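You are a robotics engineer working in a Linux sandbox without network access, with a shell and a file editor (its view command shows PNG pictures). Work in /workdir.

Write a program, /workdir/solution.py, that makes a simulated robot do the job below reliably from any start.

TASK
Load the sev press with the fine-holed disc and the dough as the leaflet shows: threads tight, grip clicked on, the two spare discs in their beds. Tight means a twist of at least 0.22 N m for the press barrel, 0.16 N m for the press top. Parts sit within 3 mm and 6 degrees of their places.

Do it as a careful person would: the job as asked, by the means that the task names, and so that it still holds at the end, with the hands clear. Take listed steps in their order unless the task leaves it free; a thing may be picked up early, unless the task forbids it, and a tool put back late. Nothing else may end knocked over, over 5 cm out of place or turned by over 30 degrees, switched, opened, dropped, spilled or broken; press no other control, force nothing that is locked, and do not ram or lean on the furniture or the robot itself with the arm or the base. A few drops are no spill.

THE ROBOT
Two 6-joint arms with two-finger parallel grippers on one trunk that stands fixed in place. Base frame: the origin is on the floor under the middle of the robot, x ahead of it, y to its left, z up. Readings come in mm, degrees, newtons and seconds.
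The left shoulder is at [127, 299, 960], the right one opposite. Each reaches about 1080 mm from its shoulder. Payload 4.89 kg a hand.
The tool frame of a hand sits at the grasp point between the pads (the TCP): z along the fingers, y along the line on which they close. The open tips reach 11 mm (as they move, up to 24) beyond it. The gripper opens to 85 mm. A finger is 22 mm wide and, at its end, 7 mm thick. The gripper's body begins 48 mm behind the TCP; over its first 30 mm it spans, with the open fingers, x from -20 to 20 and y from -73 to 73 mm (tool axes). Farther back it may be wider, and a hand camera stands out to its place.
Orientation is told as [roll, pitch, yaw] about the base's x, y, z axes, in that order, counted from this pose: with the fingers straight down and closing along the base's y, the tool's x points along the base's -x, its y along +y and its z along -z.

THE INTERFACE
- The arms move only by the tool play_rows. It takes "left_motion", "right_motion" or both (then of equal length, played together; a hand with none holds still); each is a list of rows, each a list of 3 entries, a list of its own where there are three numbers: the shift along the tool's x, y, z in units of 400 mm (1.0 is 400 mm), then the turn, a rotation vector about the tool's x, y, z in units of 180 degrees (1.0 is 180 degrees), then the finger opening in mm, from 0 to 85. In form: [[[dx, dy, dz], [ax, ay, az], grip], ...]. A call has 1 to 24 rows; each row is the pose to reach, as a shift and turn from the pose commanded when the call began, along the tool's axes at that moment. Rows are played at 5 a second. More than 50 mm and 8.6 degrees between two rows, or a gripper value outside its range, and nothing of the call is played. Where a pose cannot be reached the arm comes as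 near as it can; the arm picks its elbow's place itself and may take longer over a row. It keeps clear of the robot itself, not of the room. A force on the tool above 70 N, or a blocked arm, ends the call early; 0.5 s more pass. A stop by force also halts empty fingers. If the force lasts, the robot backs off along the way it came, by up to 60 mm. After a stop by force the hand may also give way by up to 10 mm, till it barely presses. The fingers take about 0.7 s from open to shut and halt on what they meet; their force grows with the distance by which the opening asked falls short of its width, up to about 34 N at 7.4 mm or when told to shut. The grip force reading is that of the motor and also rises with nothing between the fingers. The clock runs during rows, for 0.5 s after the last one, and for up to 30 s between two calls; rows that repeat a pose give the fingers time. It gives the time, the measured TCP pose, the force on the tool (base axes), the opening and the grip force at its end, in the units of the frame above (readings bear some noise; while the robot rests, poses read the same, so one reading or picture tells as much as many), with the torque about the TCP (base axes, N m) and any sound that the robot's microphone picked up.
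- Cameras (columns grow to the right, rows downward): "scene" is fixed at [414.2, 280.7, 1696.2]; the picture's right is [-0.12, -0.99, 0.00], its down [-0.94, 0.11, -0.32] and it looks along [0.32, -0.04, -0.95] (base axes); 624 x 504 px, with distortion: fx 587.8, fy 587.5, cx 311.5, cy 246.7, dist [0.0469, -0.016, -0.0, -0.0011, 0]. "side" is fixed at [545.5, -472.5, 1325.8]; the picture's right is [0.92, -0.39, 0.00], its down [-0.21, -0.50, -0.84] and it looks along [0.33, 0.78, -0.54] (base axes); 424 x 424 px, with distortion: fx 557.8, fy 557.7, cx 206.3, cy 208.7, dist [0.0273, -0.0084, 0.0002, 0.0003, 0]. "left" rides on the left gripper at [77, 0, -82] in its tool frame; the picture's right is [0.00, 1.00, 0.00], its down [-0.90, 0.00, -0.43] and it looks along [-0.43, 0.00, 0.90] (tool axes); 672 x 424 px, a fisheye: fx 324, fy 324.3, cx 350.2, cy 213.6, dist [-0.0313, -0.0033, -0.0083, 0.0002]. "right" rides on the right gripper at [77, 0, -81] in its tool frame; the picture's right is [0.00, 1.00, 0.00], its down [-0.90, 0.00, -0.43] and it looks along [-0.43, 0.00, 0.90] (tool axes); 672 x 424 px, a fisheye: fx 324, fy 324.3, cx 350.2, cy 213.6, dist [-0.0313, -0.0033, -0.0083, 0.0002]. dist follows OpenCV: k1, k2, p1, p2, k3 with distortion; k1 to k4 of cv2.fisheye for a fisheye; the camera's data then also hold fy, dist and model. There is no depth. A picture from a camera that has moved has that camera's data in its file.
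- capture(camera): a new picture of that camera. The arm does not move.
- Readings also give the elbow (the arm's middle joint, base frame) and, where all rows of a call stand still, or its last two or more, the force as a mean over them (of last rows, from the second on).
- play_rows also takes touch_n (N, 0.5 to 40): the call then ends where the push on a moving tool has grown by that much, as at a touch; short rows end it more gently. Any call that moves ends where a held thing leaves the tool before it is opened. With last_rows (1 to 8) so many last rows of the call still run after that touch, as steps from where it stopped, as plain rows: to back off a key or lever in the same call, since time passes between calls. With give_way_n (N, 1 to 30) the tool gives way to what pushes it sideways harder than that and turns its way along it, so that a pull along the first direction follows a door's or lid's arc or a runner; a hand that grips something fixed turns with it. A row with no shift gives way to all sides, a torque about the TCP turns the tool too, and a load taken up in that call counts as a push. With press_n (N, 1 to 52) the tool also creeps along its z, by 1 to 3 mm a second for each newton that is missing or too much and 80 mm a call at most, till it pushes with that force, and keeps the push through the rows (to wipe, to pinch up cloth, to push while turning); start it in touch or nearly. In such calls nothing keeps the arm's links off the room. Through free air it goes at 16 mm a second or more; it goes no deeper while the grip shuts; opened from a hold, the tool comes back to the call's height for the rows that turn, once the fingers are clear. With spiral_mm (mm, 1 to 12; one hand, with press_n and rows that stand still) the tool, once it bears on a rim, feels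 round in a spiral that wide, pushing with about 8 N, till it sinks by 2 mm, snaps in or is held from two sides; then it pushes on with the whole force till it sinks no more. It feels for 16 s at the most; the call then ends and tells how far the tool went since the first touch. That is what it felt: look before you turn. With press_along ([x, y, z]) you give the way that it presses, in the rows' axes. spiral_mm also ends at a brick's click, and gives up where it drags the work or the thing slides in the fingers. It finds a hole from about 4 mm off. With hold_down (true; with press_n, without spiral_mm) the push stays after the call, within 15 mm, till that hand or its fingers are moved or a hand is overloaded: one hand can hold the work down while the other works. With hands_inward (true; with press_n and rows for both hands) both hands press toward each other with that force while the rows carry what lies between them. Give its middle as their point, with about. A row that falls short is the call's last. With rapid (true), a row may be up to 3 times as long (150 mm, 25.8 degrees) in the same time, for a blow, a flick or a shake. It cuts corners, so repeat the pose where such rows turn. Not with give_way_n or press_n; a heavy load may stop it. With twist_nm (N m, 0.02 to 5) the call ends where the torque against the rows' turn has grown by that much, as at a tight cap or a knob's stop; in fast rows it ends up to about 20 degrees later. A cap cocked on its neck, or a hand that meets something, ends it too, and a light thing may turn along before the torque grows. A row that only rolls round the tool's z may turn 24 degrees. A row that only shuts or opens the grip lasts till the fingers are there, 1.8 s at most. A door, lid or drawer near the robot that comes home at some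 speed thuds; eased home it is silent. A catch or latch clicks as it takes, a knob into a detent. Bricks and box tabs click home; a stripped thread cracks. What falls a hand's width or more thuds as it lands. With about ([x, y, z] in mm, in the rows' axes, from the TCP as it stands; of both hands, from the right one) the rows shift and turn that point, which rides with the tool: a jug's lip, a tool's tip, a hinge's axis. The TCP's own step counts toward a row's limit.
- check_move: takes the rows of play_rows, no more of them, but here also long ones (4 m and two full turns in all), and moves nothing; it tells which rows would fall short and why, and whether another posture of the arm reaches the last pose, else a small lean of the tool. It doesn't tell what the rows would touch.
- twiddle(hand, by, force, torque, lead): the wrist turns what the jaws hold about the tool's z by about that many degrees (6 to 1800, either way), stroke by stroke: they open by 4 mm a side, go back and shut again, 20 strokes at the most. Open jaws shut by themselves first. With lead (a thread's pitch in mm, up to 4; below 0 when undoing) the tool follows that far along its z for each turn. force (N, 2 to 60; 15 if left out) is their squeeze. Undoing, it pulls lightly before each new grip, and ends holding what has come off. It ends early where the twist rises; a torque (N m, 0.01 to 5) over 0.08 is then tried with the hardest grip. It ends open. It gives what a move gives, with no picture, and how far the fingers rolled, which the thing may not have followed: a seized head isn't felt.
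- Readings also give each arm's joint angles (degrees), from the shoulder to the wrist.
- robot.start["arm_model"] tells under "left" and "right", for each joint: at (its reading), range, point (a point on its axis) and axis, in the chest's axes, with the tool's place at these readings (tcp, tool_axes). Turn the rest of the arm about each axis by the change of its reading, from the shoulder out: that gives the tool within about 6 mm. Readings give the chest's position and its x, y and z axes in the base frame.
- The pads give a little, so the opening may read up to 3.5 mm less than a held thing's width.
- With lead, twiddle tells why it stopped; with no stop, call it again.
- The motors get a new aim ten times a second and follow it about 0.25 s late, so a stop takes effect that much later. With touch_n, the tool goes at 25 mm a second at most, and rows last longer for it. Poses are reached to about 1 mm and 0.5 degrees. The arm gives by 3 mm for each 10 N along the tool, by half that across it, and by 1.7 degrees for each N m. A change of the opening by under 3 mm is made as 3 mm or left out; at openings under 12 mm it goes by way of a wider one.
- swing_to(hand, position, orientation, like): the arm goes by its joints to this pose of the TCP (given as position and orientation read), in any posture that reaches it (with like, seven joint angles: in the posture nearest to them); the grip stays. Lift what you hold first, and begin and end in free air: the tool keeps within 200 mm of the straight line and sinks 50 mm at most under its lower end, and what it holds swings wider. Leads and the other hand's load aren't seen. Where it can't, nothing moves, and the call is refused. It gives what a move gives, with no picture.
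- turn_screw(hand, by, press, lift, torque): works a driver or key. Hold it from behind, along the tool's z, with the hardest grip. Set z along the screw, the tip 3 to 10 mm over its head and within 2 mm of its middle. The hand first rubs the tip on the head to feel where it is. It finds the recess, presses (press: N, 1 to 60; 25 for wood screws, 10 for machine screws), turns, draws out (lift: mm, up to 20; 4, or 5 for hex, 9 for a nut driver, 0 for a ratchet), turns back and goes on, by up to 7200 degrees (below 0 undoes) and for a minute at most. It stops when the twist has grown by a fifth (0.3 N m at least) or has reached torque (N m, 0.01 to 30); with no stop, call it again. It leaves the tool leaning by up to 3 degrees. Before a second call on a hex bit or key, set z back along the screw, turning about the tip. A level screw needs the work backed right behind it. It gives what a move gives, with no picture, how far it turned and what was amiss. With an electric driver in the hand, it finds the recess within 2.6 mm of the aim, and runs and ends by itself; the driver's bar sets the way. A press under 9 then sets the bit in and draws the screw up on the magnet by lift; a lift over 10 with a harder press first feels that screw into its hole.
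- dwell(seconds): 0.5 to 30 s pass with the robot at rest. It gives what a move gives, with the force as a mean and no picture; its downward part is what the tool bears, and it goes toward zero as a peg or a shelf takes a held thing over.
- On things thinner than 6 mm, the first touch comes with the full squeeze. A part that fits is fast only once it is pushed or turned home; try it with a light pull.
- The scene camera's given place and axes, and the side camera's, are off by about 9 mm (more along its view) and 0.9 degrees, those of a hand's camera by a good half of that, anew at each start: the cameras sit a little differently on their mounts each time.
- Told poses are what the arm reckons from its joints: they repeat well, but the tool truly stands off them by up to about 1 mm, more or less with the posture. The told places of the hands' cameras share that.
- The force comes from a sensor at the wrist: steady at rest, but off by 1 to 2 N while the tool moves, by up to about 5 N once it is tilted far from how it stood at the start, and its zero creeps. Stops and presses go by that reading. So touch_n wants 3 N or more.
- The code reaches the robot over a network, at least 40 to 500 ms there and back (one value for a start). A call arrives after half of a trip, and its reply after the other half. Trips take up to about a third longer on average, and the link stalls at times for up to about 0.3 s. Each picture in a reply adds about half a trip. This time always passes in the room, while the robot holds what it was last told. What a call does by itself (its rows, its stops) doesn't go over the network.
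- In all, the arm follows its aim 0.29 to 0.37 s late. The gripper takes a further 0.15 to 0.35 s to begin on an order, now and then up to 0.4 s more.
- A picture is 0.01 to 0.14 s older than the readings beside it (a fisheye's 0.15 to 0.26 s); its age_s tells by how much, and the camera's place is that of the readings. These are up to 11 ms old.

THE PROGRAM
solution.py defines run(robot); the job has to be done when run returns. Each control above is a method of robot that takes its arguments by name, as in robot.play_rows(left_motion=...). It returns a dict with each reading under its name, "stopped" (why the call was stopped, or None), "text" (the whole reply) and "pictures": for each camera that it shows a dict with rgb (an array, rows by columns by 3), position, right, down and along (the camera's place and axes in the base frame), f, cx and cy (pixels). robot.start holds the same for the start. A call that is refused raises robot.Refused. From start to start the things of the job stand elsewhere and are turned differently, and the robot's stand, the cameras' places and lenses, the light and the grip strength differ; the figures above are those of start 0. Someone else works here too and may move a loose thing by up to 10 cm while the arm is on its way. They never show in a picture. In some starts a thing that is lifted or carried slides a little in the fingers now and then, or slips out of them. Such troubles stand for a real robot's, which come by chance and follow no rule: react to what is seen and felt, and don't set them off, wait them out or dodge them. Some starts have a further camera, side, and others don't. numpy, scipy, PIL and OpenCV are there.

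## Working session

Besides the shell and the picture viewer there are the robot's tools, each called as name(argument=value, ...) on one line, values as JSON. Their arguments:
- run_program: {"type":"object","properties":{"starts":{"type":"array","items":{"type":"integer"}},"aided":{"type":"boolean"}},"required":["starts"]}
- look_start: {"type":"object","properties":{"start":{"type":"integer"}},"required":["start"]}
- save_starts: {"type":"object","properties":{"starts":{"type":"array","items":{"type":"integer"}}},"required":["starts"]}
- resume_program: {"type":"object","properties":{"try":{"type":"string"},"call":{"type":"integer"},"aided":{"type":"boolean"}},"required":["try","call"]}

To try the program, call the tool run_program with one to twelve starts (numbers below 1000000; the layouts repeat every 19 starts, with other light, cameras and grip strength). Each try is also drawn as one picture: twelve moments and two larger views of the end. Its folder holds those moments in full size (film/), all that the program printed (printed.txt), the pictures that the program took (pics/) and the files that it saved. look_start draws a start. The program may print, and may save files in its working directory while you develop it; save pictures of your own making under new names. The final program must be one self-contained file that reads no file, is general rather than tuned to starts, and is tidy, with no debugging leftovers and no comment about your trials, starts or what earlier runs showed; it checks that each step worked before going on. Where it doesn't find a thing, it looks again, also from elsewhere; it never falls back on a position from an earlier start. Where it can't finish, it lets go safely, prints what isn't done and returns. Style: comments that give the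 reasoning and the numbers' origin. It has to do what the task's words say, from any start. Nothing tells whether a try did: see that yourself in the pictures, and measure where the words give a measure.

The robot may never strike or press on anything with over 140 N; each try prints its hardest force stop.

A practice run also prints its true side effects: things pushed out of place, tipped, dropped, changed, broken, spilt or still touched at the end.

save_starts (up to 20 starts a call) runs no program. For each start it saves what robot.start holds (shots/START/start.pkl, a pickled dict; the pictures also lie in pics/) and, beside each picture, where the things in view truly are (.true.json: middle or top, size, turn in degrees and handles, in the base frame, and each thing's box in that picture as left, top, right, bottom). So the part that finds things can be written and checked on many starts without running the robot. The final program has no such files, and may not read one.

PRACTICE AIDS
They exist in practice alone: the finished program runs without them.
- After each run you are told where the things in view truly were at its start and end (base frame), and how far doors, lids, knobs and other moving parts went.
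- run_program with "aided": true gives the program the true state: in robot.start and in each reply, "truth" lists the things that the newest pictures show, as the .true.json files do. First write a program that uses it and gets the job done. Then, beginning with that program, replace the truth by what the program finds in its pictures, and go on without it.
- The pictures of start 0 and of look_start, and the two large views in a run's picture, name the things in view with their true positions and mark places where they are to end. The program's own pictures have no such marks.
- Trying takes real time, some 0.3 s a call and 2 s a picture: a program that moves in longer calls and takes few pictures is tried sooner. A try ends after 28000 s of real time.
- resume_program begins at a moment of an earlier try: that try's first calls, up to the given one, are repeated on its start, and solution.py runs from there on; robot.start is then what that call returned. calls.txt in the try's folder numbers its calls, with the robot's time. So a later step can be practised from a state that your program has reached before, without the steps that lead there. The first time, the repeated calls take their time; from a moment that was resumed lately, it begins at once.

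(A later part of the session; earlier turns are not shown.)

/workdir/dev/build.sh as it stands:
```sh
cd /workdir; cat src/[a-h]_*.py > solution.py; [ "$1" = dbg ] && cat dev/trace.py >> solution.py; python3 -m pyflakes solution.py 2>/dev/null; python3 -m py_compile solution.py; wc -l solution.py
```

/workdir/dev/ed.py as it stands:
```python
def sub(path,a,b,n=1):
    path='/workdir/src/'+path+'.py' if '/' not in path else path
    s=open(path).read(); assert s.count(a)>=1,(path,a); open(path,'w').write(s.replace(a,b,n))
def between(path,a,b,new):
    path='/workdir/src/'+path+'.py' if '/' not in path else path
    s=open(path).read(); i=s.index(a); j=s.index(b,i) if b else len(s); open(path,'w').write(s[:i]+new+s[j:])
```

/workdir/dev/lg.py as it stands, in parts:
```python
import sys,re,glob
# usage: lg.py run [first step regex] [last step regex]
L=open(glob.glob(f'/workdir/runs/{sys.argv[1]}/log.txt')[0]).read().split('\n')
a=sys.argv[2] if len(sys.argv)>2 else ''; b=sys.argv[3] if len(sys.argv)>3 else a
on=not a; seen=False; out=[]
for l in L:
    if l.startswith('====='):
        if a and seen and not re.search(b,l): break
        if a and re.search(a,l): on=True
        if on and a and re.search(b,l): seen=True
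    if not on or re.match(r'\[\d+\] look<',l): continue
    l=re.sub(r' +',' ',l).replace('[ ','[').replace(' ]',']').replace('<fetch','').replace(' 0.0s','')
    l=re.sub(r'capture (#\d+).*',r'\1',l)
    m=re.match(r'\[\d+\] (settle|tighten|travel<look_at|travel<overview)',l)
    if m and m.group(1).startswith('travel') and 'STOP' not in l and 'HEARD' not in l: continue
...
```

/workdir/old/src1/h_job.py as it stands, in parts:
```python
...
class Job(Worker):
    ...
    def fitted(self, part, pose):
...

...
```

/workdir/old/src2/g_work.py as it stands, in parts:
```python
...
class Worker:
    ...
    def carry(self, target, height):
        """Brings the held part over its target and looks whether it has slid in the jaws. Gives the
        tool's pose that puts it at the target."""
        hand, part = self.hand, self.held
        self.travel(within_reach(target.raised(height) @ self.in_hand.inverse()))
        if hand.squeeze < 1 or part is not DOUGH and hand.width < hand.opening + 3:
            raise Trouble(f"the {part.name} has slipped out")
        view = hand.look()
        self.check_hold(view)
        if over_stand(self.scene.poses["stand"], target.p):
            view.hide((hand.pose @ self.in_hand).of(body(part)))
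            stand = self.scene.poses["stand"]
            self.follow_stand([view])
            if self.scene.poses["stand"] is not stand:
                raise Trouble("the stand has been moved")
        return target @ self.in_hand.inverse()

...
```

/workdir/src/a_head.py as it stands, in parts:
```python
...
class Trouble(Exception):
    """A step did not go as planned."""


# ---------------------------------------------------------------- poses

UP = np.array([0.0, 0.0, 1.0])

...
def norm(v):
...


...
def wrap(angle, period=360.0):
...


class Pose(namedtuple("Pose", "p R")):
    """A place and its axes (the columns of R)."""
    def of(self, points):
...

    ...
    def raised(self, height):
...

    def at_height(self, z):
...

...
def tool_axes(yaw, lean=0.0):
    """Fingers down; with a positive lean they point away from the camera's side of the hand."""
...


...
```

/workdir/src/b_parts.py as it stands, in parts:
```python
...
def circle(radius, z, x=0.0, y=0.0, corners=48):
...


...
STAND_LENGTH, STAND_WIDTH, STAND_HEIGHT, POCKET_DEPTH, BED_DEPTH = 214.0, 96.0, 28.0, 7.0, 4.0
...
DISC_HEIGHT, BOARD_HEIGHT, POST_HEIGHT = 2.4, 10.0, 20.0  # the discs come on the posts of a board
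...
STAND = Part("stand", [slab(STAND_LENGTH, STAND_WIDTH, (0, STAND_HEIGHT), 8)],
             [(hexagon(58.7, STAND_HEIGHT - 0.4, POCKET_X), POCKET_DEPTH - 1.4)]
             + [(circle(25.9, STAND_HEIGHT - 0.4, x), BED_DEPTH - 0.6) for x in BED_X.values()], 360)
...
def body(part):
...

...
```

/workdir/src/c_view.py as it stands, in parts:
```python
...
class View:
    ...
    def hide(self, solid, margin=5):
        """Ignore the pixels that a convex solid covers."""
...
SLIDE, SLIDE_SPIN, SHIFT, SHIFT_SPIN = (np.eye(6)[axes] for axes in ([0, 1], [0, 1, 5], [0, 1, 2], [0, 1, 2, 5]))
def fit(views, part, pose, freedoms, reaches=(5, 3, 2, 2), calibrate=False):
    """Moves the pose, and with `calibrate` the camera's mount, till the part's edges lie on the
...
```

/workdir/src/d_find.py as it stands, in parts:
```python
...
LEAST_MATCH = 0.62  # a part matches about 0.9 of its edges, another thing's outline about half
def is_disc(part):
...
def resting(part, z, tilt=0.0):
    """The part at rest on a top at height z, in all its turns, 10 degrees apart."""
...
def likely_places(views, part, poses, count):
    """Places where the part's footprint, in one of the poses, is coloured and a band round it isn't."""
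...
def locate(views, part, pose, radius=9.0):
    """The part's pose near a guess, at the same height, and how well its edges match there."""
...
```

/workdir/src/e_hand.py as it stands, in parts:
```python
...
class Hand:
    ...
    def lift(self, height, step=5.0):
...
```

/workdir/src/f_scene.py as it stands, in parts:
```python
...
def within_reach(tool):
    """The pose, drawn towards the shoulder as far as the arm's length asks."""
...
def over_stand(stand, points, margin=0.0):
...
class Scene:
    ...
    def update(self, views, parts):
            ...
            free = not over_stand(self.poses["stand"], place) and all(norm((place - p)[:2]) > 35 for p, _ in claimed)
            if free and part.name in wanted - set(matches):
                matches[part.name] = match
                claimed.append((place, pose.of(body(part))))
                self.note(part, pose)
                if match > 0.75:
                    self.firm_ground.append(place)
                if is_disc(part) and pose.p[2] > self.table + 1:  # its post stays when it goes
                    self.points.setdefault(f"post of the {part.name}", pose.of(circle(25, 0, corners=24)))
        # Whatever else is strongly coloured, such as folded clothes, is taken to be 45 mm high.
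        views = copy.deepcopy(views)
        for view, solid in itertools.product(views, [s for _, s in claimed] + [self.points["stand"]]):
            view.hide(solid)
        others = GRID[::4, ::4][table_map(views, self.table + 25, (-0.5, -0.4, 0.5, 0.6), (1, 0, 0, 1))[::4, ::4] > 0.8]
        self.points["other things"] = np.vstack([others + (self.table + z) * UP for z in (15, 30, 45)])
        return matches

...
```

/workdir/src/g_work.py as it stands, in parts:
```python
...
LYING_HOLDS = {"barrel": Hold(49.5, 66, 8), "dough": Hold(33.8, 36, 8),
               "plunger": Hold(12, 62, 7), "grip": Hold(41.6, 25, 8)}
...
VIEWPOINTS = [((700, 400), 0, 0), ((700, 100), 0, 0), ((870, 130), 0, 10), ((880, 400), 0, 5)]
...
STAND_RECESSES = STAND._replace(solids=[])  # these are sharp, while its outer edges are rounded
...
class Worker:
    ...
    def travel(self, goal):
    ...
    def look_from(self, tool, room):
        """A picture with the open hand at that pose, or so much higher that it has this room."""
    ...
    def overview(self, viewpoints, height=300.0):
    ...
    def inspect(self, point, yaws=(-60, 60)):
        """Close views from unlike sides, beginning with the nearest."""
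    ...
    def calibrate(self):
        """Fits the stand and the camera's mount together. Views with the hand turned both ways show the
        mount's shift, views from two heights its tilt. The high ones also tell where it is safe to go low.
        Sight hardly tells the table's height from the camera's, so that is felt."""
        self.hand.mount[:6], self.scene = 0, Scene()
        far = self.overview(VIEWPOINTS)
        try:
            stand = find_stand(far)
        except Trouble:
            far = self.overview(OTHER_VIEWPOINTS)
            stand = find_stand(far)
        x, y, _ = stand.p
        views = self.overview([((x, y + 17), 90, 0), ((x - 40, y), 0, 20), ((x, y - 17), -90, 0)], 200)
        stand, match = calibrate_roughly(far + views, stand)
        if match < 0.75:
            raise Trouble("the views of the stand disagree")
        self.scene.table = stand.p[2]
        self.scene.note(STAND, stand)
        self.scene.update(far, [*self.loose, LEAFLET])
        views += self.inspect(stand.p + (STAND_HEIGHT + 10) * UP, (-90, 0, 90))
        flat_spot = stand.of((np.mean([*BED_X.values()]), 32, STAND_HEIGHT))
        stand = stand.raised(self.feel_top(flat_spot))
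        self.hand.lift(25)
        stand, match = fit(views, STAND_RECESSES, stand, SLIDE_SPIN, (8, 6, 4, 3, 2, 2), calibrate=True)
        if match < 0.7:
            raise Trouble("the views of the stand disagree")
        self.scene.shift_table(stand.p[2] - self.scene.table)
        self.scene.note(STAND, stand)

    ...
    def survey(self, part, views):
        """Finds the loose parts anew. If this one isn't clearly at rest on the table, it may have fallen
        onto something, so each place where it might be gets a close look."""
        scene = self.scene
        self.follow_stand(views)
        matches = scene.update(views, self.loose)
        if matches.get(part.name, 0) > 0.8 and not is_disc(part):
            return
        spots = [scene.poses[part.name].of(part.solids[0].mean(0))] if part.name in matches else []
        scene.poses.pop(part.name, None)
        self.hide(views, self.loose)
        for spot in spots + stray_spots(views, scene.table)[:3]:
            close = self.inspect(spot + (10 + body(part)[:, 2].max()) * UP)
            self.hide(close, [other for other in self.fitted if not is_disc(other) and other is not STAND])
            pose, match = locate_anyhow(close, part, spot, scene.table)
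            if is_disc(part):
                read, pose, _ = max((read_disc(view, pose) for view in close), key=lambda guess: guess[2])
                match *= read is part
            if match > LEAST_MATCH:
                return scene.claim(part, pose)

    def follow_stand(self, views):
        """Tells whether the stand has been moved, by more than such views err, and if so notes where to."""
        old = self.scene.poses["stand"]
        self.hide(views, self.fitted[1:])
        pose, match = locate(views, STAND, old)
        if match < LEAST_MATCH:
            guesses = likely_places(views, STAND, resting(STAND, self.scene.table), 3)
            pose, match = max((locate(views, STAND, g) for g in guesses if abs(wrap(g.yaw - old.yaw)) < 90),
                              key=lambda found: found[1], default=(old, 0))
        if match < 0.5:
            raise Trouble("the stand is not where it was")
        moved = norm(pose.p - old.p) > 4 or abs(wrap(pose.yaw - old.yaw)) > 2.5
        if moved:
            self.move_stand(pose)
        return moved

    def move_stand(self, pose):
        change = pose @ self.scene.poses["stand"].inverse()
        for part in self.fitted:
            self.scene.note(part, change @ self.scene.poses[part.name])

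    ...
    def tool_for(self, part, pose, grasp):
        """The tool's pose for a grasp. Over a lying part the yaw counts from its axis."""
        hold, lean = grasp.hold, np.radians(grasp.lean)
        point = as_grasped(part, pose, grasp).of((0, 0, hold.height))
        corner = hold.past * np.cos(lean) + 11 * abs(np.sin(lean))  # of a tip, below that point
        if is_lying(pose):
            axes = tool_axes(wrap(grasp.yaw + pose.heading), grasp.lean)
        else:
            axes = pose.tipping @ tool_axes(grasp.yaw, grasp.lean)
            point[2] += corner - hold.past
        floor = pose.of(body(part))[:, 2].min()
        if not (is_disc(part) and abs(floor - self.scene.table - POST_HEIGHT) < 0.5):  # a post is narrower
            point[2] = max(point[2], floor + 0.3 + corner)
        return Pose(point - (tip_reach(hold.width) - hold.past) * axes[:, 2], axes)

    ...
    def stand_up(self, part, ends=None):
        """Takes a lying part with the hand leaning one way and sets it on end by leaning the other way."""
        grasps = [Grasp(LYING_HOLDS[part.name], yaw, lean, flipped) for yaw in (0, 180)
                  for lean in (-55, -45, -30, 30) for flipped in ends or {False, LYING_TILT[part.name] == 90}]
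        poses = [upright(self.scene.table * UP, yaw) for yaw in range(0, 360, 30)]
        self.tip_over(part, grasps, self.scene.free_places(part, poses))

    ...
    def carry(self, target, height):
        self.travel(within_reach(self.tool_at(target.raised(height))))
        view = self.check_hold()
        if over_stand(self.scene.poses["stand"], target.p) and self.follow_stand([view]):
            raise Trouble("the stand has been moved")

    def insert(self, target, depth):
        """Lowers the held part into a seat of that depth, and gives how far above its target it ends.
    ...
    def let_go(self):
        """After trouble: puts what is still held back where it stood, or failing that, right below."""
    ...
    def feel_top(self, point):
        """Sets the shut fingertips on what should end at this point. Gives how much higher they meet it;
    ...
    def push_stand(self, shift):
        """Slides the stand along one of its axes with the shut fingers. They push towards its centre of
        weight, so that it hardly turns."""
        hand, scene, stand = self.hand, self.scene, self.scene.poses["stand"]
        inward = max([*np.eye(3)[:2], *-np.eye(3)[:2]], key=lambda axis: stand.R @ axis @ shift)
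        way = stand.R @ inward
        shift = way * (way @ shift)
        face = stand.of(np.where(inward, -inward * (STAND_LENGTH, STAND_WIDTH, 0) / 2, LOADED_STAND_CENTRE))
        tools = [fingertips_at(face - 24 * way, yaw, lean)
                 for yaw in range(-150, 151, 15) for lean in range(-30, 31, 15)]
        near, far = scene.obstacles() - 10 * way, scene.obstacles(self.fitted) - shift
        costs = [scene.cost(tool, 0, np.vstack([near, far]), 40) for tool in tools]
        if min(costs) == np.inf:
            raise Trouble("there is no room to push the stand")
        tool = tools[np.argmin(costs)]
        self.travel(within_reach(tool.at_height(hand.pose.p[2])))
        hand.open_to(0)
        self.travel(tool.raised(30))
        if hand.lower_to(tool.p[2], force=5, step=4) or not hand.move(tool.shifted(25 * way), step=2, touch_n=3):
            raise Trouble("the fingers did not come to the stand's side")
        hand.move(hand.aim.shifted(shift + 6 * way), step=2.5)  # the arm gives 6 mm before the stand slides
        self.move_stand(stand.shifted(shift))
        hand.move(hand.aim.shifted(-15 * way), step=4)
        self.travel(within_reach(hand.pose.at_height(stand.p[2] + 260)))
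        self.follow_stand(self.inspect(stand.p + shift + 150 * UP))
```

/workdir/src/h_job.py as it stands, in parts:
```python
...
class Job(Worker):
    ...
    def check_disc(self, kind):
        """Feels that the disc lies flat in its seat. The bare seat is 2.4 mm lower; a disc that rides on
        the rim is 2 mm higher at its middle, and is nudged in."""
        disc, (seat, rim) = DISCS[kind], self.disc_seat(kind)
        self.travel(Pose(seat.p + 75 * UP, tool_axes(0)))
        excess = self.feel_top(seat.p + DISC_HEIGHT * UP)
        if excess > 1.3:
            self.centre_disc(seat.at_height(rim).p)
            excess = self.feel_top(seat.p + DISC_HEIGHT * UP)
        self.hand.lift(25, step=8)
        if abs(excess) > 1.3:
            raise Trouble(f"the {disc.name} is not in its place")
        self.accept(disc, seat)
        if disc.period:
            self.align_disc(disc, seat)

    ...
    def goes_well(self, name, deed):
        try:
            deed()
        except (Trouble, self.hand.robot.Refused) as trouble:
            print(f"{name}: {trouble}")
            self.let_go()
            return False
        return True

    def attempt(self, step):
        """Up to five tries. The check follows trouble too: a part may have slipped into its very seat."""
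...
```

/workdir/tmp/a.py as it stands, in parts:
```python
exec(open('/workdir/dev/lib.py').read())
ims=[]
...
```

```bash
cd /workdir; cat dev/ed.py
cat > /tmp/e.py <<'E'
import sys; sys.path.insert(0,'/workdir/dev')
from ed import *
sub('a_head','''    """A step did not go as planned."""
''','''    """A step did not go as planned."""


class StandMoved(Trouble):
    """The stand has to be found again."""
''')
between('g_work','    def follow_stand','    def move_stand','''    def check_stand(self, views):
        """Sees that the stand is where it was, to within what a single view errs."""
        old = self.scene.poses["stand"]
        self.hide(views, self.fitted[1:])
        pose, match = locate(views, STAND, old)
        if match < 0.5 or norm(pose.p - old.p) > 4 or abs(wrap(pose.yaw - old.yaw)) > 2.5:
            raise StandMoved("the stand is not where it was")

    def refind_stand(self):
        """Finds the stand from afar, and then closely. What is fitted has gone along with it."""
        views, old = self.overview(VIEWPOINTS), self.scene.poses["stand"]
        guesses = [old, *likely_places(views, STAND, resting(STAND, self.scene.table), 3)]
        pose, match = max((locate(views, STAND, g) for g in guesses if abs(wrap(g.yaw - old.yaw)) < 90),
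                          key=lambda found: found[1])
        if match > 0.5:
            self.move_stand(pose)
            views = self.inspect(pose.p + (STAND_HEIGHT + 10) * UP, (-90, 0, 90))
            self.hide(views, self.fitted[1:])
            pose, match = locate(views, STAND, pose)
        if match < LEAST_MATCH:
            raise Trouble("the stand is not to be seen")
        self.move_stand(pose)

''')
sub('g_work','''        self.follow_stand(views)
        matches''','''        self.check_stand(views)
        matches''')
sub('g_work','''        if over_stand(self.scene.poses["stand"], target.p) and self.follow_stand([view]):
            raise Trouble("the stand has been moved")
''','''        if over_stand(self.scene.poses["stand"], target.p):
            self.check_stand([view])
''')
sub('g_work','''        self.travel(within_reach(hand.pose.at_height(stand.p[2] + 260)))
        self.follow_stand(self.inspect(stand.p + shift + 150 * UP))
''','''        self.travel(within_reach(hand.pose.at_height(stand.p[2] + 260)))
        self.refind_stand()
''')
sub('g_work','''        floor = pose.of(body(part))[:, 2].min()
''','''        floor = pose.of(body(part))[:, 2].min() - DISC_HEIGHT * is_disc(part)  # a disc is drawn by its upper face
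''')
sub('g_work','''by leaning the other way."""
''','''by leaning the other way."""
        if part.name not in LYING_HOLDS:
            raise Trouble(f"the {part.name} stands on its edge")
''')
sub('g_work','''        stand = stand.raised(self.feel_top(flat_spot))
        self.hand.lift(25)
        stand, match = fit(views, STAND_RECESSES, stand, SLIDE_SPIN, (8, 6, 4, 3, 2, 2), calibrate=True)
        if match < 0.7:
''','''        excess = self.feel_top(flat_spot)
        self.hand.lift(25)
        stand, match = fit(views, STAND_RECESSES, stand.raised(excess), SLIDE_SPIN, (8, 6, 4, 3, 2, 2), calibrate=True)
        if match < 0.7 or abs(excess) > 6:
''')
sub('h_job','''            self.follow_stand(views)
''','''            self.check_stand(views)
''')
sub('h_job','''        self.travel(Pose(seat.p + 75 * UP, tool_axes(0)))
''','''        self.check_stand([self.look_from(Pose(seat.p + 75 * UP, tool_axes(0)), 10)])
''')
sub('h_job','''            self.let_go()
            return False
''','''            self.let_go()
            if isinstance(trouble, StandMoved):
                self.goes_well(name, self.refind_stand)
            return False
''')
sub('f_scene','''self.points.setdefault(f"post of the {part.name}", pose.of(circle(25, 0, corners=24)))''','''self.points[f"post of the {part.name}"] = pose.of(circle(25, 0, corners=24))''')
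E
python3 /tmp/e.py; grep -n follow_stand src/*; sh dev/build.sh dbg
```

```text
def sub(path,a,b,n=1):
    path='/workdir/src/'+path+'.py' if '/' not in path else path
    s=open(path).read(); assert s.count(a)>=1,(path,a); open(path,'w').write(s.replace(a,b,n))
def between(path,a,b,new):
    path='/workdir/src/'+path+'.py' if '/' not in path else path
    s=open(path).read(); i=s.index(a); j=s.index(b,i) if b else len(s); open(path,'w').write(s[:i]+new+s[j:])
1688 solution.py
```

run_program(starts=[19,22,30,31], aided=true)

```text
start 19: the program ran to its end; ended at 1143 s after 484 calls; force stops 0; side effects: none; picture: runs/052_start19/film.png
truly, at the start (base frame, mm): sev press stand middle [847.0, 229.0, 754.0], turned -110.0 degrees; six-sided ring middle [711.0, 439.0, 749.0], turned 24.0 degrees; fine-holed disc middle [660.0, 249.0, 761.0], turned -98.0 degrees; potato dough roll middle [967.0, -14.0, 770.0], turned -101.0 degrees; plunger middle [907.0, 434.0, 795.0], turned 168.0 degrees; star disc middle [649.0, 172.0, 761.0], turned -98.0 degrees; slotted disc middle [671.0, 327.0, 761.0], turned -98.0 degrees; press barrel middle [627.0, 462.0, 765.0], turned -13.0 degrees; press top middle [811.0, 424.0, 753.0], turned 51.0 degrees; wooden palm grip middle [703.0, 8.0, 759.0], turned -36.0 degrees; disc board middle [660.0, 249.0, 750.0], turned -98.0 degrees; folded blue t-shirt middle [825.0, -178.0, 771.0], turned -89.0 degrees; folded blue t-shirt middle [823.0, -175.0, 750.0], turned -91.0 degrees; steel saucer middle [857.0, 50.0, 745.0], turned 180.0 degrees
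truly, at the end (base frame, mm): sev press stand middle [847.0, 229.0, 754.0], turned -110.0 degrees; six-sided ring middle [869.0, 286.0, 770.0], turned 66.0 degrees; fine-holed disc middle [869.0, 286.0, 766.0], turned -122.0 degrees; potato dough roll middle [867.0, 286.0, 797.0], turned -83.0 degrees; plunger middle [869.0, 286.0, 882.0], turned 153.0 degrees; star disc middle [845.0, 222.0, 765.0], turned -109.0 degrees; slotted disc middle [824.0, 164.0, 765.0], turned -106.0 degrees; press barrel middle [869.0, 286.0, 820.0], turned -61.0 degrees; press top middle [869.0, 286.0, 874.0], turned 37.0 degrees; wooden palm grip middle [869.0, 286.0, 943.0], turned -46.0 degrees; disc board middle [660.0, 249.0, 750.0], turned -98.0 degrees
The sev press is loaded.

start 22: the program ran to its end; ended at 1270 s after 668 calls; force stops 0; side effects: none; picture: runs/052_start22/film.png
truly, at the start (base frame, mm): sev press stand middle [834.0, 268.0, 754.0], turned 123.0 degrees; six-sided ring middle [661.0, 347.0, 749.0], turned -37.0 degrees; fine-holed disc middle [692.0, 185.0, 761.0], turned -90.0 degrees; potato dough roll middle [622.0, 165.0, 770.0], turned 66.0 degrees; plunger middle [909.0, 440.0, 795.0], turned 72.0 degrees; star disc middle [692.0, 107.0, 761.0], turned -90.0 degrees; slotted disc middle [692.0, 263.0, 761.0], turned -90.0 degrees; press barrel middle [716.0, 479.0, 765.0], turned -107.0 degrees; press top middle [836.0, 464.0, 753.0], turned -92.0 degrees; wooden palm grip middle [739.0, -2.0, 759.0], turned 75.0 degrees; disc board middle [692.0, 185.0, 750.0], turned -90.0 degrees; steel saucer middle [857.0, 50.0, 745.0], turned 180.0 degrees; folded blue t-shirt middle [825.0, -178.0, 771.0], turned -89.0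 degrees; folded blue t-shirt middle [823.0, -175.0, 750.0], turned -91.0 degrees
truly, at the end (base frame, mm): sev press stand middle [853.0, 218.0, 754.0], turned 123.0 degrees; six-sided ring middle [886.0, 167.0, 770.0], turned -2.0 degrees; fine-holed disc middle [887.0, 167.0, 766.0], turned -103.0 degrees; potato dough roll middle [887.0, 167.0, 797.0], turned 81.0 degrees; plunger middle [886.0, 167.0, 881.0], turned 72.0 degrees; star disc middle [850.0, 225.0, 765.0], turned -118.0 degrees; slotted disc middle [817.0, 276.0, 765.0], turned -58.0 degrees; press barrel middle [886.0, 167.0, 820.0], turned 168.0 degrees; press top middle [886.0, 167.0, 874.0], turned -96.0 degrees; wooden palm grip middle [739.0, -2.0, 759.0], turned 75.0 degrees; disc board middle [692.0, 185.0, 750.0], turned -90.0 degrees
finding the stand: the views of the stand disagree
plunger into the barrel: the hand did not arrive (stopped in row 14 (left hand): the held thing left the tool;
plunger into the barrel: the plunger is not in its place
plunger into the barrel: the stand is not where it was
plunger into the barrel: the plunger is not in its place
plunger into the barrel: the stand is not where it was
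plunger into the barrel: the plunger is not in its place
plunger into the barrel: the stand is not where it was
plunger into the barrel: the plunger is not in its place
grip onto the rod: the stand is not where it was
grip onto the rod: the grip is not in its place
grip onto the rod: there is no room to take the grip
grip onto the rod: the grip is not in its place
grip onto the rod: there is no room to take the grip
grip onto the rod: the grip is not in its place
grip onto the rod: there is no room to take the grip
grip onto the rod: the grip is not in its place
grip onto the rod: there is no room to take the grip
grip onto the rod: the grip is not in its place
Not done: grip onto the rod; grip clicked on; stand back in its place

start 30: the program ran to its end; ended at 736 s after 388 calls; force stops 0; side effects: sev dough broken; picture: runs/052_start30/film.png
truly, at the start (base frame, mm): sev press stand middle [899.0, 276.0, 754.0], turned -127.0 degrees; six-sided ring middle [745.0, 351.0, 749.0], turned -93.0 degrees; fine-holed disc middle [723.0, 180.0, 761.0], turned -98.0 degrees; potato dough roll middle [808.0, 19.0, 770.0], turned -14.0 degrees; plunger middle [921.0, 452.0, 795.0], turned 167.0 degrees; star disc middle [712.0, 103.0, 761.0], turned -98.0 degrees; slotted disc middle [734.0, 257.0, 761.0], turned -98.0 degrees; press barrel middle [691.0, 444.0, 765.0], turned -51.0 degrees; press top middle [797.0, 451.0, 753.0], turned 145.0 degrees; wooden palm grip middle [815.0, 91.0, 759.0], turned 34.0 degrees; disc board middle [723.0, 180.0, 750.0], turned -98.0 degrees; folded blue t-shirt middle [875.0, -178.0, 771.0], turned -89.0 degrees; folded blue t-shirt middle [873.0, -175.0, 750.0], turned -91.0 degrees
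truly, at the end (base frame, mm): sev press stand middle [899.0, 276.0, 754.0], turned -127.0 degrees; six-sided ring middle [936.0, 325.0, 770.0], turned -71.0 degrees; fine-holed disc middle [936.0, 325.0, 766.0], turned -116.0 degrees; potato dough roll middle [937.0, 324.0, 797.0], turned -86.0 degrees; plunger middle [921.0, 452.0, 795.0], turned 167.0 degrees; star disc middle [895.0, 272.0, 765.0], turned -128.0 degrees; slotted disc middle [857.0, 220.0, 765.0], turned -128.0 degrees; press barrel middle [936.0, 325.0, 820.0], turned 141.0 degrees; press top middle [797.0, 451.0, 753.0], turned 145.0 degrees; wooden palm grip middle [815.0, 91.0, 759.0], turned 34.0 degrees; disc board middle [723.0, 180.0, 750.0], turned -98.0 degrees
ring into the stand: the hand did not arrive (stopped in row 6 (left hand): the held thing left the tool; the 
ring into the stand: the ring is not in its place
dough into the barrel: the jaws missed the dough
dough into the barrel: the dough is not in its place
dough into the barrel: the jaws missed the dough
dough into the barrel: the dough is not in its place
dough into the barrel: the dough has slipped out
dough into the barrel: the dough is not in its place
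dough into the barrel: there is no room to take the dough
dough into the barrel: the dough is not in its place
dough into the barrel: there is no room to take the dough
dough into the barrel: the dough is not in its place
Not done: dough into the barrel; plunger into the barrel; plunger down onto the dough; top over the rod; top s

start 31: the program ran to its end; ended at 1486 s after 680 calls; force stops 0; side effects: none; picture: runs/052_start31/film.png
truly, at the start (base frame, mm): sev press stand middle [881.0, 284.0, 754.0], turned -93.0 degrees; six-sided ring middle [660.0, 389.0, 749.0], turned -175.0 degrees; fine-holed disc middle [769.0, 309.0, 761.0], turned -92.0 degrees; potato dough roll middle [654.0, 197.0, 770.0], turned -146.0 degrees; plunger middle [626.0, 513.0, 795.0], turned 137.0 degrees; star disc middle [767.0, 231.0, 761.0], turned -92.0 degrees; slotted disc middle [771.0, 387.0, 761.0], turned -92.0 degrees; press barrel middle [720.0, 542.0, 765.0], turned -74.0 degrees; press top middle [875.0, 471.0, 753.0], turned 93.0 degrees; wooden palm grip middle [673.0, 65.0, 759.0], turned 84.0 degrees; folded blue t-shirt middle [825.0, -128.0, 771.0], turned -89.0 degrees; folded blue t-shirt middle [823.0, -125.0, 750.0], turned -91.0 degrees; steel saucer middle [857.0, 100.0, 745.0], turned 180.0 degrees
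truly, at the end (base frame, mm): sev press stand middle [880.0, 283.0, 754.0], turned -92.0 degrees; six-sided ring middle [882.0, 344.0, 770.0], turned -155.0 degrees; fine-holed disc middle [882.0, 343.0, 766.0], turned -71.0 degrees; potato dough roll middle [883.0, 344.0, 797.0], turned -136.0 degrees; plunger middle [882.0, 343.0, 882.0], turned 146.0 degrees; star disc middle [881.0, 276.0, 765.0], turned -89.0 degrees; slotted disc middle [879.0, 214.0, 765.0], turned -89.0 degrees; press barrel middle [882.0, 344.0, 820.0], turned -96.0 degrees; press top middle [882.0, 344.0, 874.0], turned 104.0 degrees; wooden palm grip middle [882.0, 343.0, 943.0], turned 93.0 degrees; disc board middle [769.0, 309.0, 750.0], turned -92.0 degrees
barrel into the ring: the hand did not arrive (stopped in row 20 (left hand): the held thing left the tool; th
barrel into the ring: the barrel is not in its place
barrel into the ring: the hand did not arrive (stopped in row 11 (left hand): the held thing left the tool; th
barrel into the ring: the barrel is not in its place
barrel into the ring: the hand did not arrive (stopped in row 21 (left hand): the held thing left the tool; th
barrel into the ring: the barrel is not in its place
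The sev press is loaded.
```

```bash
cd /workdir; python3 dev/lg.py 052_start30 "dough" | cut -c1-260 | head -100
```

```text
===== dough into the barrel t=605
 > plan dough [124] [18] 51 [6] -> (G(50,0,0) <[935.6 324.4 840.2] y-6.7 t0.0>) 0.6s
[320] travel<look_from [809.1 19.5 841.] [-0.1 -0.1 50.] F [0.2 0. -0.5] T 0.02 w 85.3 0.1 
[322] #50
 > locate [1] dough <[808.9 19.8 739.4] y-0.0 t0.0> -> (<[807.9 19. 739.4] y-0.0 t0.0> 0.97)
[323] take [807.9 18.9 841.2] [-0.1 -0.1 50.] F [-0.4 0.1 0.4] T 0.03 w 58.3 0.0 
[324] take [807.9 19. 804.6] [-0.1 -0.1 50.] F [-0.3 -0.5 0.4] T 0.02 w 58.3 0.1 
[325] take [807.8 19. 800.5] [-0.1 -0.1 50.] F [-0.4 -1. 0.] T 0.03 w 58.3 0.0 
[326] open_to<grip [807.8 19. 800.5] [-0.1 -0.1 50.] F [-0.4 -0.9 0.] T 0.04 w 42.3 0.0 
[327] grip<take [808. 19. 802.2] [-0.1 -0.1 50.] F [0.5 -0.7 0.1] T 0.03 w 29.6 14.6 
[328] open_to<grip [807.9 19.1 801.8] [-0.1 -0.1 50.] F [-0.7 -0.6 -0.2] T 0.02 w 58.3 0.0 
PRINT dough into the barrel: the jaws missed the dough
[329] travel<look_from [954.2 379.3 915.2] [-0.1 -0.1 50.] F [-1.3 -0.6 -0.7] T 0.02 w 85.3 0.0 
[331] #51
 > locate [1] dough's end <[935.6 324.4 766.2] y-126.7 t0.0> 3 -> (<[932.5 324.1 766.2] y-126.7 t0.0> 0.28)
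PRINT dough into the barrel: the dough is not in its place
 > plan dough [124] [18] 51 [6] -> (G(-50,0,0) <[935.6 324.4 840.2] y-6.7 t0.0>) 0.3s
[332] travel<look_from [808. 19. 841.3] [0. 0.1 -50.1] F [0.3 -0.3 -0.5] T 0.03 w 85.3 0.1 
[334] #52
 > locate [1] dough <[807.9 19. 739.4] y-0.0 t0.0> -> (<[806.5 20.9 739.4] y-0.0 t0.0> 0.68)
[335] take [806.1 21. 841.3] [0. 0.1 -50.1] F [0.5 -0.6 -1.2] T 0.03 w 58.3 0.1 
[336] take [806.3 20.7 804.4] [0. 0.1 -50.1] F [-0.2 -1. -0.7] T 0.02 w 58.3 0.1 
[337] take [806.2 21.1 800.9] [0. 0.1 -50.1] F [-0.4 -0.8 -0.1] T 0.03 w 58.3 0.1 
[338] open_to<grip [806.2 21.1 800.9] [0. 0.1 -50.1] F [-0.4 -0.3 0.2] T 0.03 w 42.3 0.0 
[339] grip<take [806.4 20.8 802.3] [0. 0.1 -50.1] F [-1. -0.4 -0.2] T 0.01 w 43.5 0.0 STOP stopped in row 2 (left hand): the held thing left the tool; the commanded pose is now the measured one
[340] open_to<grip [806.4 20.8 802.4] [0. 0.1 -50.1] F [-1.1 -0.2 0.2] T 0.02 w 57.7 0.1 
PRINT dough into the barrel: the jaws missed the dough
[341] travel<look_from [944.8 276.3 915.7] [0. 0.1 -50.1] F [-0.9 -0.9 -0.4] T 0.03 w 85.3 0.0 
[343] #53
 > locate [1] dough's end <[935.6 324.4 766.2] y-126.7 t0.0> 3 -> (<[932.5 325.3 766.2] y-126.7 t0.0> 0.27)
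PRINT dough into the barrel: the dough is not in its place
 > plan dough [124] [18] 51 [6] -> (G(50,0,0) <[935.6 324.4 840.2] y-6.7 t0.0>) 0.3s
[344] travel<look_from [806.3 20.7 841.7] [0.1 0.1 49.8] F [-0.6 -0.3 -0.4] T 0.03 w 85.3 0.1 
[346] #54
 > locate [1] dough <[806.5 20.9 739.4] y-0.0 t0.0> -> (<[809.1 17.6 739.4] y-0.0 t0.0> 0.65)
[347] take [809.3 17.6 841.9] [0.1 0.1 49.8] F [-0.2 -0.6 -0.4] T 0.02 w 58.3 0.0 
[348] take [809.2 17.5 804.8] [0.1 0.1 49.8] F [0.2 -1. -0.3] T 0.03 w 58.3 0.1 
[349] take [809.3 17.7 801.1] [0.1 0. 49.8] F [0.4 -0.2 0.] T 0.03 w 58.3 0.0 
[350] open_to<grip [809.3 17.7 801.] [0.1 0. 50.3] F [0.3 -0.8 0.1] T 0.04 w 42.3 0.1 
[351] grip<take [809.3 17.9 801.8] [0. 0.1 50.3] F [-0.7 -0.3 -0.1] T 0.01 w 33.1 1.4 
[352] lift<take [809.1 17.6 813.6] [0. 0.1 50.3] F [-0.5 -1.2 -1.1] T 0.02 w 33.1 1.0 
[353] travel<carry [935.1 324.4 953.8] [0. 0. -6.3] F [-0.1 -0.9 -1.3] T 0.01 w 33.1 1.8 
[355] #55
 TRUE potato dough roll [935.0, 325.0, 922.0] -70.0 1 [891.0, 952.0]
 > locate [1] stand <[898.1 274.9 739.4] y-126.7 t0.0> -> (<[899.5 276. 739.4] y-126.8 t0.0> 1.00)
[356] settle<insert [936.3 324.1 936.7] [0. 0. -6.3] F [0.1 -0.6 -0.8] T 0.03 w 33.1 1.8 
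[357] lower_to<insert [936.1 324.3 914.1] [0. 0. -6.3] F [-0.1 -0.6 -0.5] T 0.03 w 32.5 0.2 STOP stopped in row 23 (left hand): the held thing left the tool; the commanded pose is now the measured one
[358] lift<insert [936.3 324.2 917.4] [0. 0. -6.3] F [0.3 -0.1 -1.1] T 0.02 w 32.5 0.0 
PRINT dough into the barrel: the dough has slipped out
[359] open_to<release [936.3 324.2 917.4] [0. 0. -6.3] F [0.2 -0.3 -0.7] T 0.01 w 46.4 0.1 
[360] travel<look_from [951.5 322.5 916.] [0. 0. -6.3] F [-0.3 -0.8 -0.2] T 0.01 w 85.3 0.1 
[362] #56
 TRUE potato dough roll [937.0, 324.0, 797.0] -86.0 0 [767.0, 827.0]
 > locate [1] dough's end <[935.6 324.4 766.2] y-126.7 t0.0> 3 -> (<[935.8 326. 766.2] y-126.7 t0.0> 0.51)
PRINT dough into the barrel: the dough is not in its place
[363] travel<look_from [700. 400. 1039.3] [0.1 0.1 -0.2] F [0.4 -0.5 0.] T 0.03 w 85.3 0.1 
[365] #57
[366] travel<look_from [700.9 99.7 1039.1] [0.1 0.1 -0.2] F [-0.7 -0.2 0.5] T 0.0 w 85.3 0.0 
[368] #58
[369] travel<look_from [869.9 130.9 1039.5] [-0.2 -10.1 0.2] F [-0.5 -0.2 -0.3] T 0.01 w 85.3 0.0 
[371] #59
[372] travel<look_from [879.9 400.3 1040.1] [0.1 -5. 0.] F [0.1 -0.3 -0.5] T 0.02 w 85.3 0.0 
[374] #60
 > locate [4] stand <[898.1 274.9 739.4] y-126.7 t0.0> -> (<[899.2 276.3 739.4] y-126.8 t0.0> 0.97) 0.1s
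 > update [4] [4] -> {'grip': np.float64(1.0), 'top': np.float64(0.9731800766283525), 'plunger': np.float64(0.8980392156862745)} 4.3s
 stand <[898.1 274.9 739.4] y-126.7 t0.0>
 leaflet <[1031.4 91.4 739.4] y-89.8 t0.0>
 star disc <[894.5 270.1 763.4] y-126.7 t0.0>
 slotted disc <[857.4 220.4 763.4] y-126.7 t0.0>
 ring <[935.6 324.4 760.4] y-126.7 t0.0>
 fine-holed disc <[935.7 324.9 763.8] y-126.7 t0.0>
 barrel <[935.6 324.4 766.2] y-126.7 t0.0>
 grip <[815.5 90.7 739.4] y-0.0 t0.0>
 top <[797. 450.8 739.4] y-0.0 t0.0>
 plunger <[920.3 452.1 739.4] y-0.0 t0.0>
 strays [array([1040.2, -76.6, 784.1]), array([1100.4, 67.5, 859.3]), array([1119.4, -75.4, 756.5]), array([1169.1, 68.6, 816.1])]
[375] travel<look_from [859. 15.4 917.1] [-0.2 -0.1 60.1] F [0.4 -0.1 0.1] T 0.02 w 85.3 0.1 
[376] travel<look_from [863.7 12.5 899.4] [-0.2 -0.1 60.1] F [0.4 -0.1 -0.5] T 0.03 w 85.3 0.1 
[378] #61
[379] travel<look_from [864.6 13.2 899.7] [0. -0.2 -60.] F [-0.2 -0.9 -0.9] T 0.02 w 85.3 0.0 
[381] #62
 > locate_anyhow [2] dough [1040.2 -76.6 784.1] 739.41 -> (<[1027.1 -88.2 759.9] y-1.7 t17.6> 0.64) 0.6s
PRINT dough into the barrel: there is no room to take the dough
[382] travel<look_from [943. 268.8 916.] [0. -0.2 -59.9] F [0.1 -1.3 -0.6] T 0.0 w 85.3 0.0 
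[384] #63
 > locate [1] dough's end <[935.6 324.4 766.2] y-126.7 t0.0> 3 -> (<[935.5 326.3 766.2] y-126.7 t0.0> 0.41)
PRINT dough into the barrel: the dough is not in its place
PRINT dough into the barrel: there is no room to take the dough
[385] travel<look_from [943. 268.6 916.] [0. -0.2 -59.9] F [-0.1 -1.2 -0.5] T 0.01 w 85.3 0.0 
[387] #64
 > locate [1] dough's end <[935.6 324.4 766.2] y-126.7 t0.0> 3 -> (<[935.5 326.3 766.2] y-126.7 t0.0> 0.39)
PRINT dough into the barrel: the dough is not in its place
[388] travel<run [600. 398.9 1040.4] [0. 0. -0.1] F [0. -0.5 -0.6] T 0.0 w 85.3 0.1 
PRINT Not done: dough into the barrel; plunger into the barrel; plunger down onto the dough; top over the rod; top screwed tight; grip onto the rod; grip clicked on; stand back in its place
```

```bash
cd /workdir; grep -h -B7 -A6 "STOP.*held thing" runs/052_start31/log.txt | cut -c1-210 | grep -v "look<"
```

```text
   > locate [1] barrel <[735.6 492.  763.5] y107.6 t90.0> -> (<[737.  492.7 763.5] y108.1 t90.0> 0.90) 0.0s
[143] take<tip_over [728.4 518.5 830.9] [ -0.7  54.9 -72.3] F [ 2.1 -1.   0.8] T 0.29 w 64.5 0.1  
[144] take<tip_over [727.9 519.  775.3] [ -0.7  54.9 -72.2] F [ 1.8 -0.6  0.8] T 0.28 w 64.5 0.1  
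[145] take<tip_over [728.1 519.8 771. ] [ -0.7  54.9 -72.3] F [ 1.9 -1.1  1.2] T 0.28 w 64.5 0.0  
[146] open_to<grip [728.1 519.7 771.1] [ -0.1  55.2 -71.8] F [ 2.  -0.8  0.8] T 0.34 w 50.0 39.9  
[147] lift<take [727.4 519.4 782.8] [ -0.1  55.1 -71.8] F [ 1.9 -1.2 -2.4] T 0.26 w 50.0 39.5  
[148] travel<carry [750.  499.7 857.4] [ -0.2 -21.6  15.4] F [ 0.1  1.  -1.1] T -0.08 w 40.5 0.0  STOP stopped in row 20 (left hand): the held thing left the tool; the commanded pose is now the measured one
PRINT barrel into the ring: the hand did not arrive (stopped in row 20 (left hand): the held thing left the tool; the commanded pose is now the measured one)
[149] open_to<release [750.1 499.5 857.4] [ -0.2 -21.6  15.4] F [ 0.3  0.8 -0.8] T -0.08 w 54.3 0.0  
[150] travel<look_from [882.3 345.8 921.7] [ 0.   0.2 59.9] F [-0.5  0.4  0.1] T -0.02 w 85.3 0.1  
      TRUE press barrel [773.0, 508.0, 765.0] 87.0 90 [734.0, 797.0]
--
      TRUE press top [875.0, 471.0, 753.0] 93.0 0 [740.0, 766.0]
   > locate [1] barrel <[782.9 499.8 738.8] y30.0 t0.0> -> (<[783.4 499.1 738.8] y30.0 t0.0> 0.75) 0.0s
[221] take<tip_over [775.  503.6 885.7] [  0.1 -45.  -30.1] F [-0.2  0.5 -1.3] T -0.1 w 64.0 0.0  
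[222] take<tip_over [775.2 503.6 823.6] [  0.1 -45.  -30.1] F [ 0.   0.9 -1.3] T -0.15 w 64.0 0.1  
[223] take<tip_over [775.  503.7 819.6] [  0.1 -45.  -30.1] F [-0.3  0.7 -1.2] T -0.1 w 64.0 0.1  
[224] open_to<grip [775.  503.9 819.8] [  0.1 -45.  -30.1] F [ 0.1  1.1 -0.8] T -0.07 w 50.0 38.6  
[225] lift<take [775.4 503.6 831.2] [  0.1 -44.9 -30.1] F [-0.6  0.3 -4.5] T -0.08 w 50.0 39.7  
[226] travel<carry [781.5 507.4 862.3] [ -0.2   9.4 -30.4] F [ 0.4 -0.9  1.4] T 0.03 w 38.1 0.0  STOP stopped in row 11 (left hand): the held thing left the tool; the commanded pose is now the measured one
PRINT barrel into the ring: the hand did not arrive (stopped in row 11 (left hand): the held thing left the tool; the commanded pose is now the measured one)
[227] open_to<release [781.2 507.4 861.9] [ -0.2   9.5 -30.4] F [-0.5 -1.   0.3] T 0.02 w 51.6 0.1  
[228] travel<look_from [882.5 345.8 921.1] [  0.    0.  -59.9] F [-0.4 -0.1 -0.6] T -0.01 w 85.3 0.1  
[231] travel<look_from [882.5 346.1 921.2] [ 0.2 -0.1 59.8] F [-0.2 -0.1 -0.6] T 0.01 w 85.3 0.1  
--
      TRUE press top [782.0, 500.0, 875.0] -43.0 1 [862.0, 888.0]
[271] settle<insert [781.1 499.  869.3] [-0.1  0.2  4.2] F [-0.2 -0.1 -1.4] T 0.02 w 58.1 37.4  
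[272] settle<insert [781.2 499.1 868.8] [-0.1  0.2  4.2] F [-0.7 -0.5 -1.2] T 0.02 w 58.1 37.5  
[273] lower_to<insert [781.6 499.6 856.2] [-0.1  0.2  4.2] F [-0.2 -0.8 -1.2] T 0.01 w 58.1 37.8  
   > insert  <[781.9 499.5 838.8] y4.2 t0.0> 5.00 -> -5.10 0.0s
[274] lift<top_bears [781.9 499.8 884.3] [0.1 0.5 4.2] F [-0.1 -0.7 -1.8] T 0.0 w 58.1 37.4  
[275] travel<carry [875.1 470.4 882.5] [  0.3   0.2 140. ] F [-0.4 -0.4 -0.2] T 0.0 w 48.3 0.0 HEARD thud STOP stopped in row 21 (left hand): the held thing left the tool; the commanded pose is now the measured
PRINT barrel into the ring: the hand did not arrive (stopped in row 21 (left hand): the held thing left the tool; the commanded pose is now the measured one)
[276] open_to<release [875.1 470.4 882.5] [  0.2   0.2 140. ] F [-0.4 -0.4  0. ] T 0.0 w 62.4 0.1  
[277] travel<look_from [882.5 345.2 921.9] [ 0.2  0.2 59.9] F [-0.7  0.1 -0.5] T 0.01 w 85.3 0.1  
      TRUE press top [869.0, 472.0, 753.0] 97.0 0 [740.0, 766.0]
```

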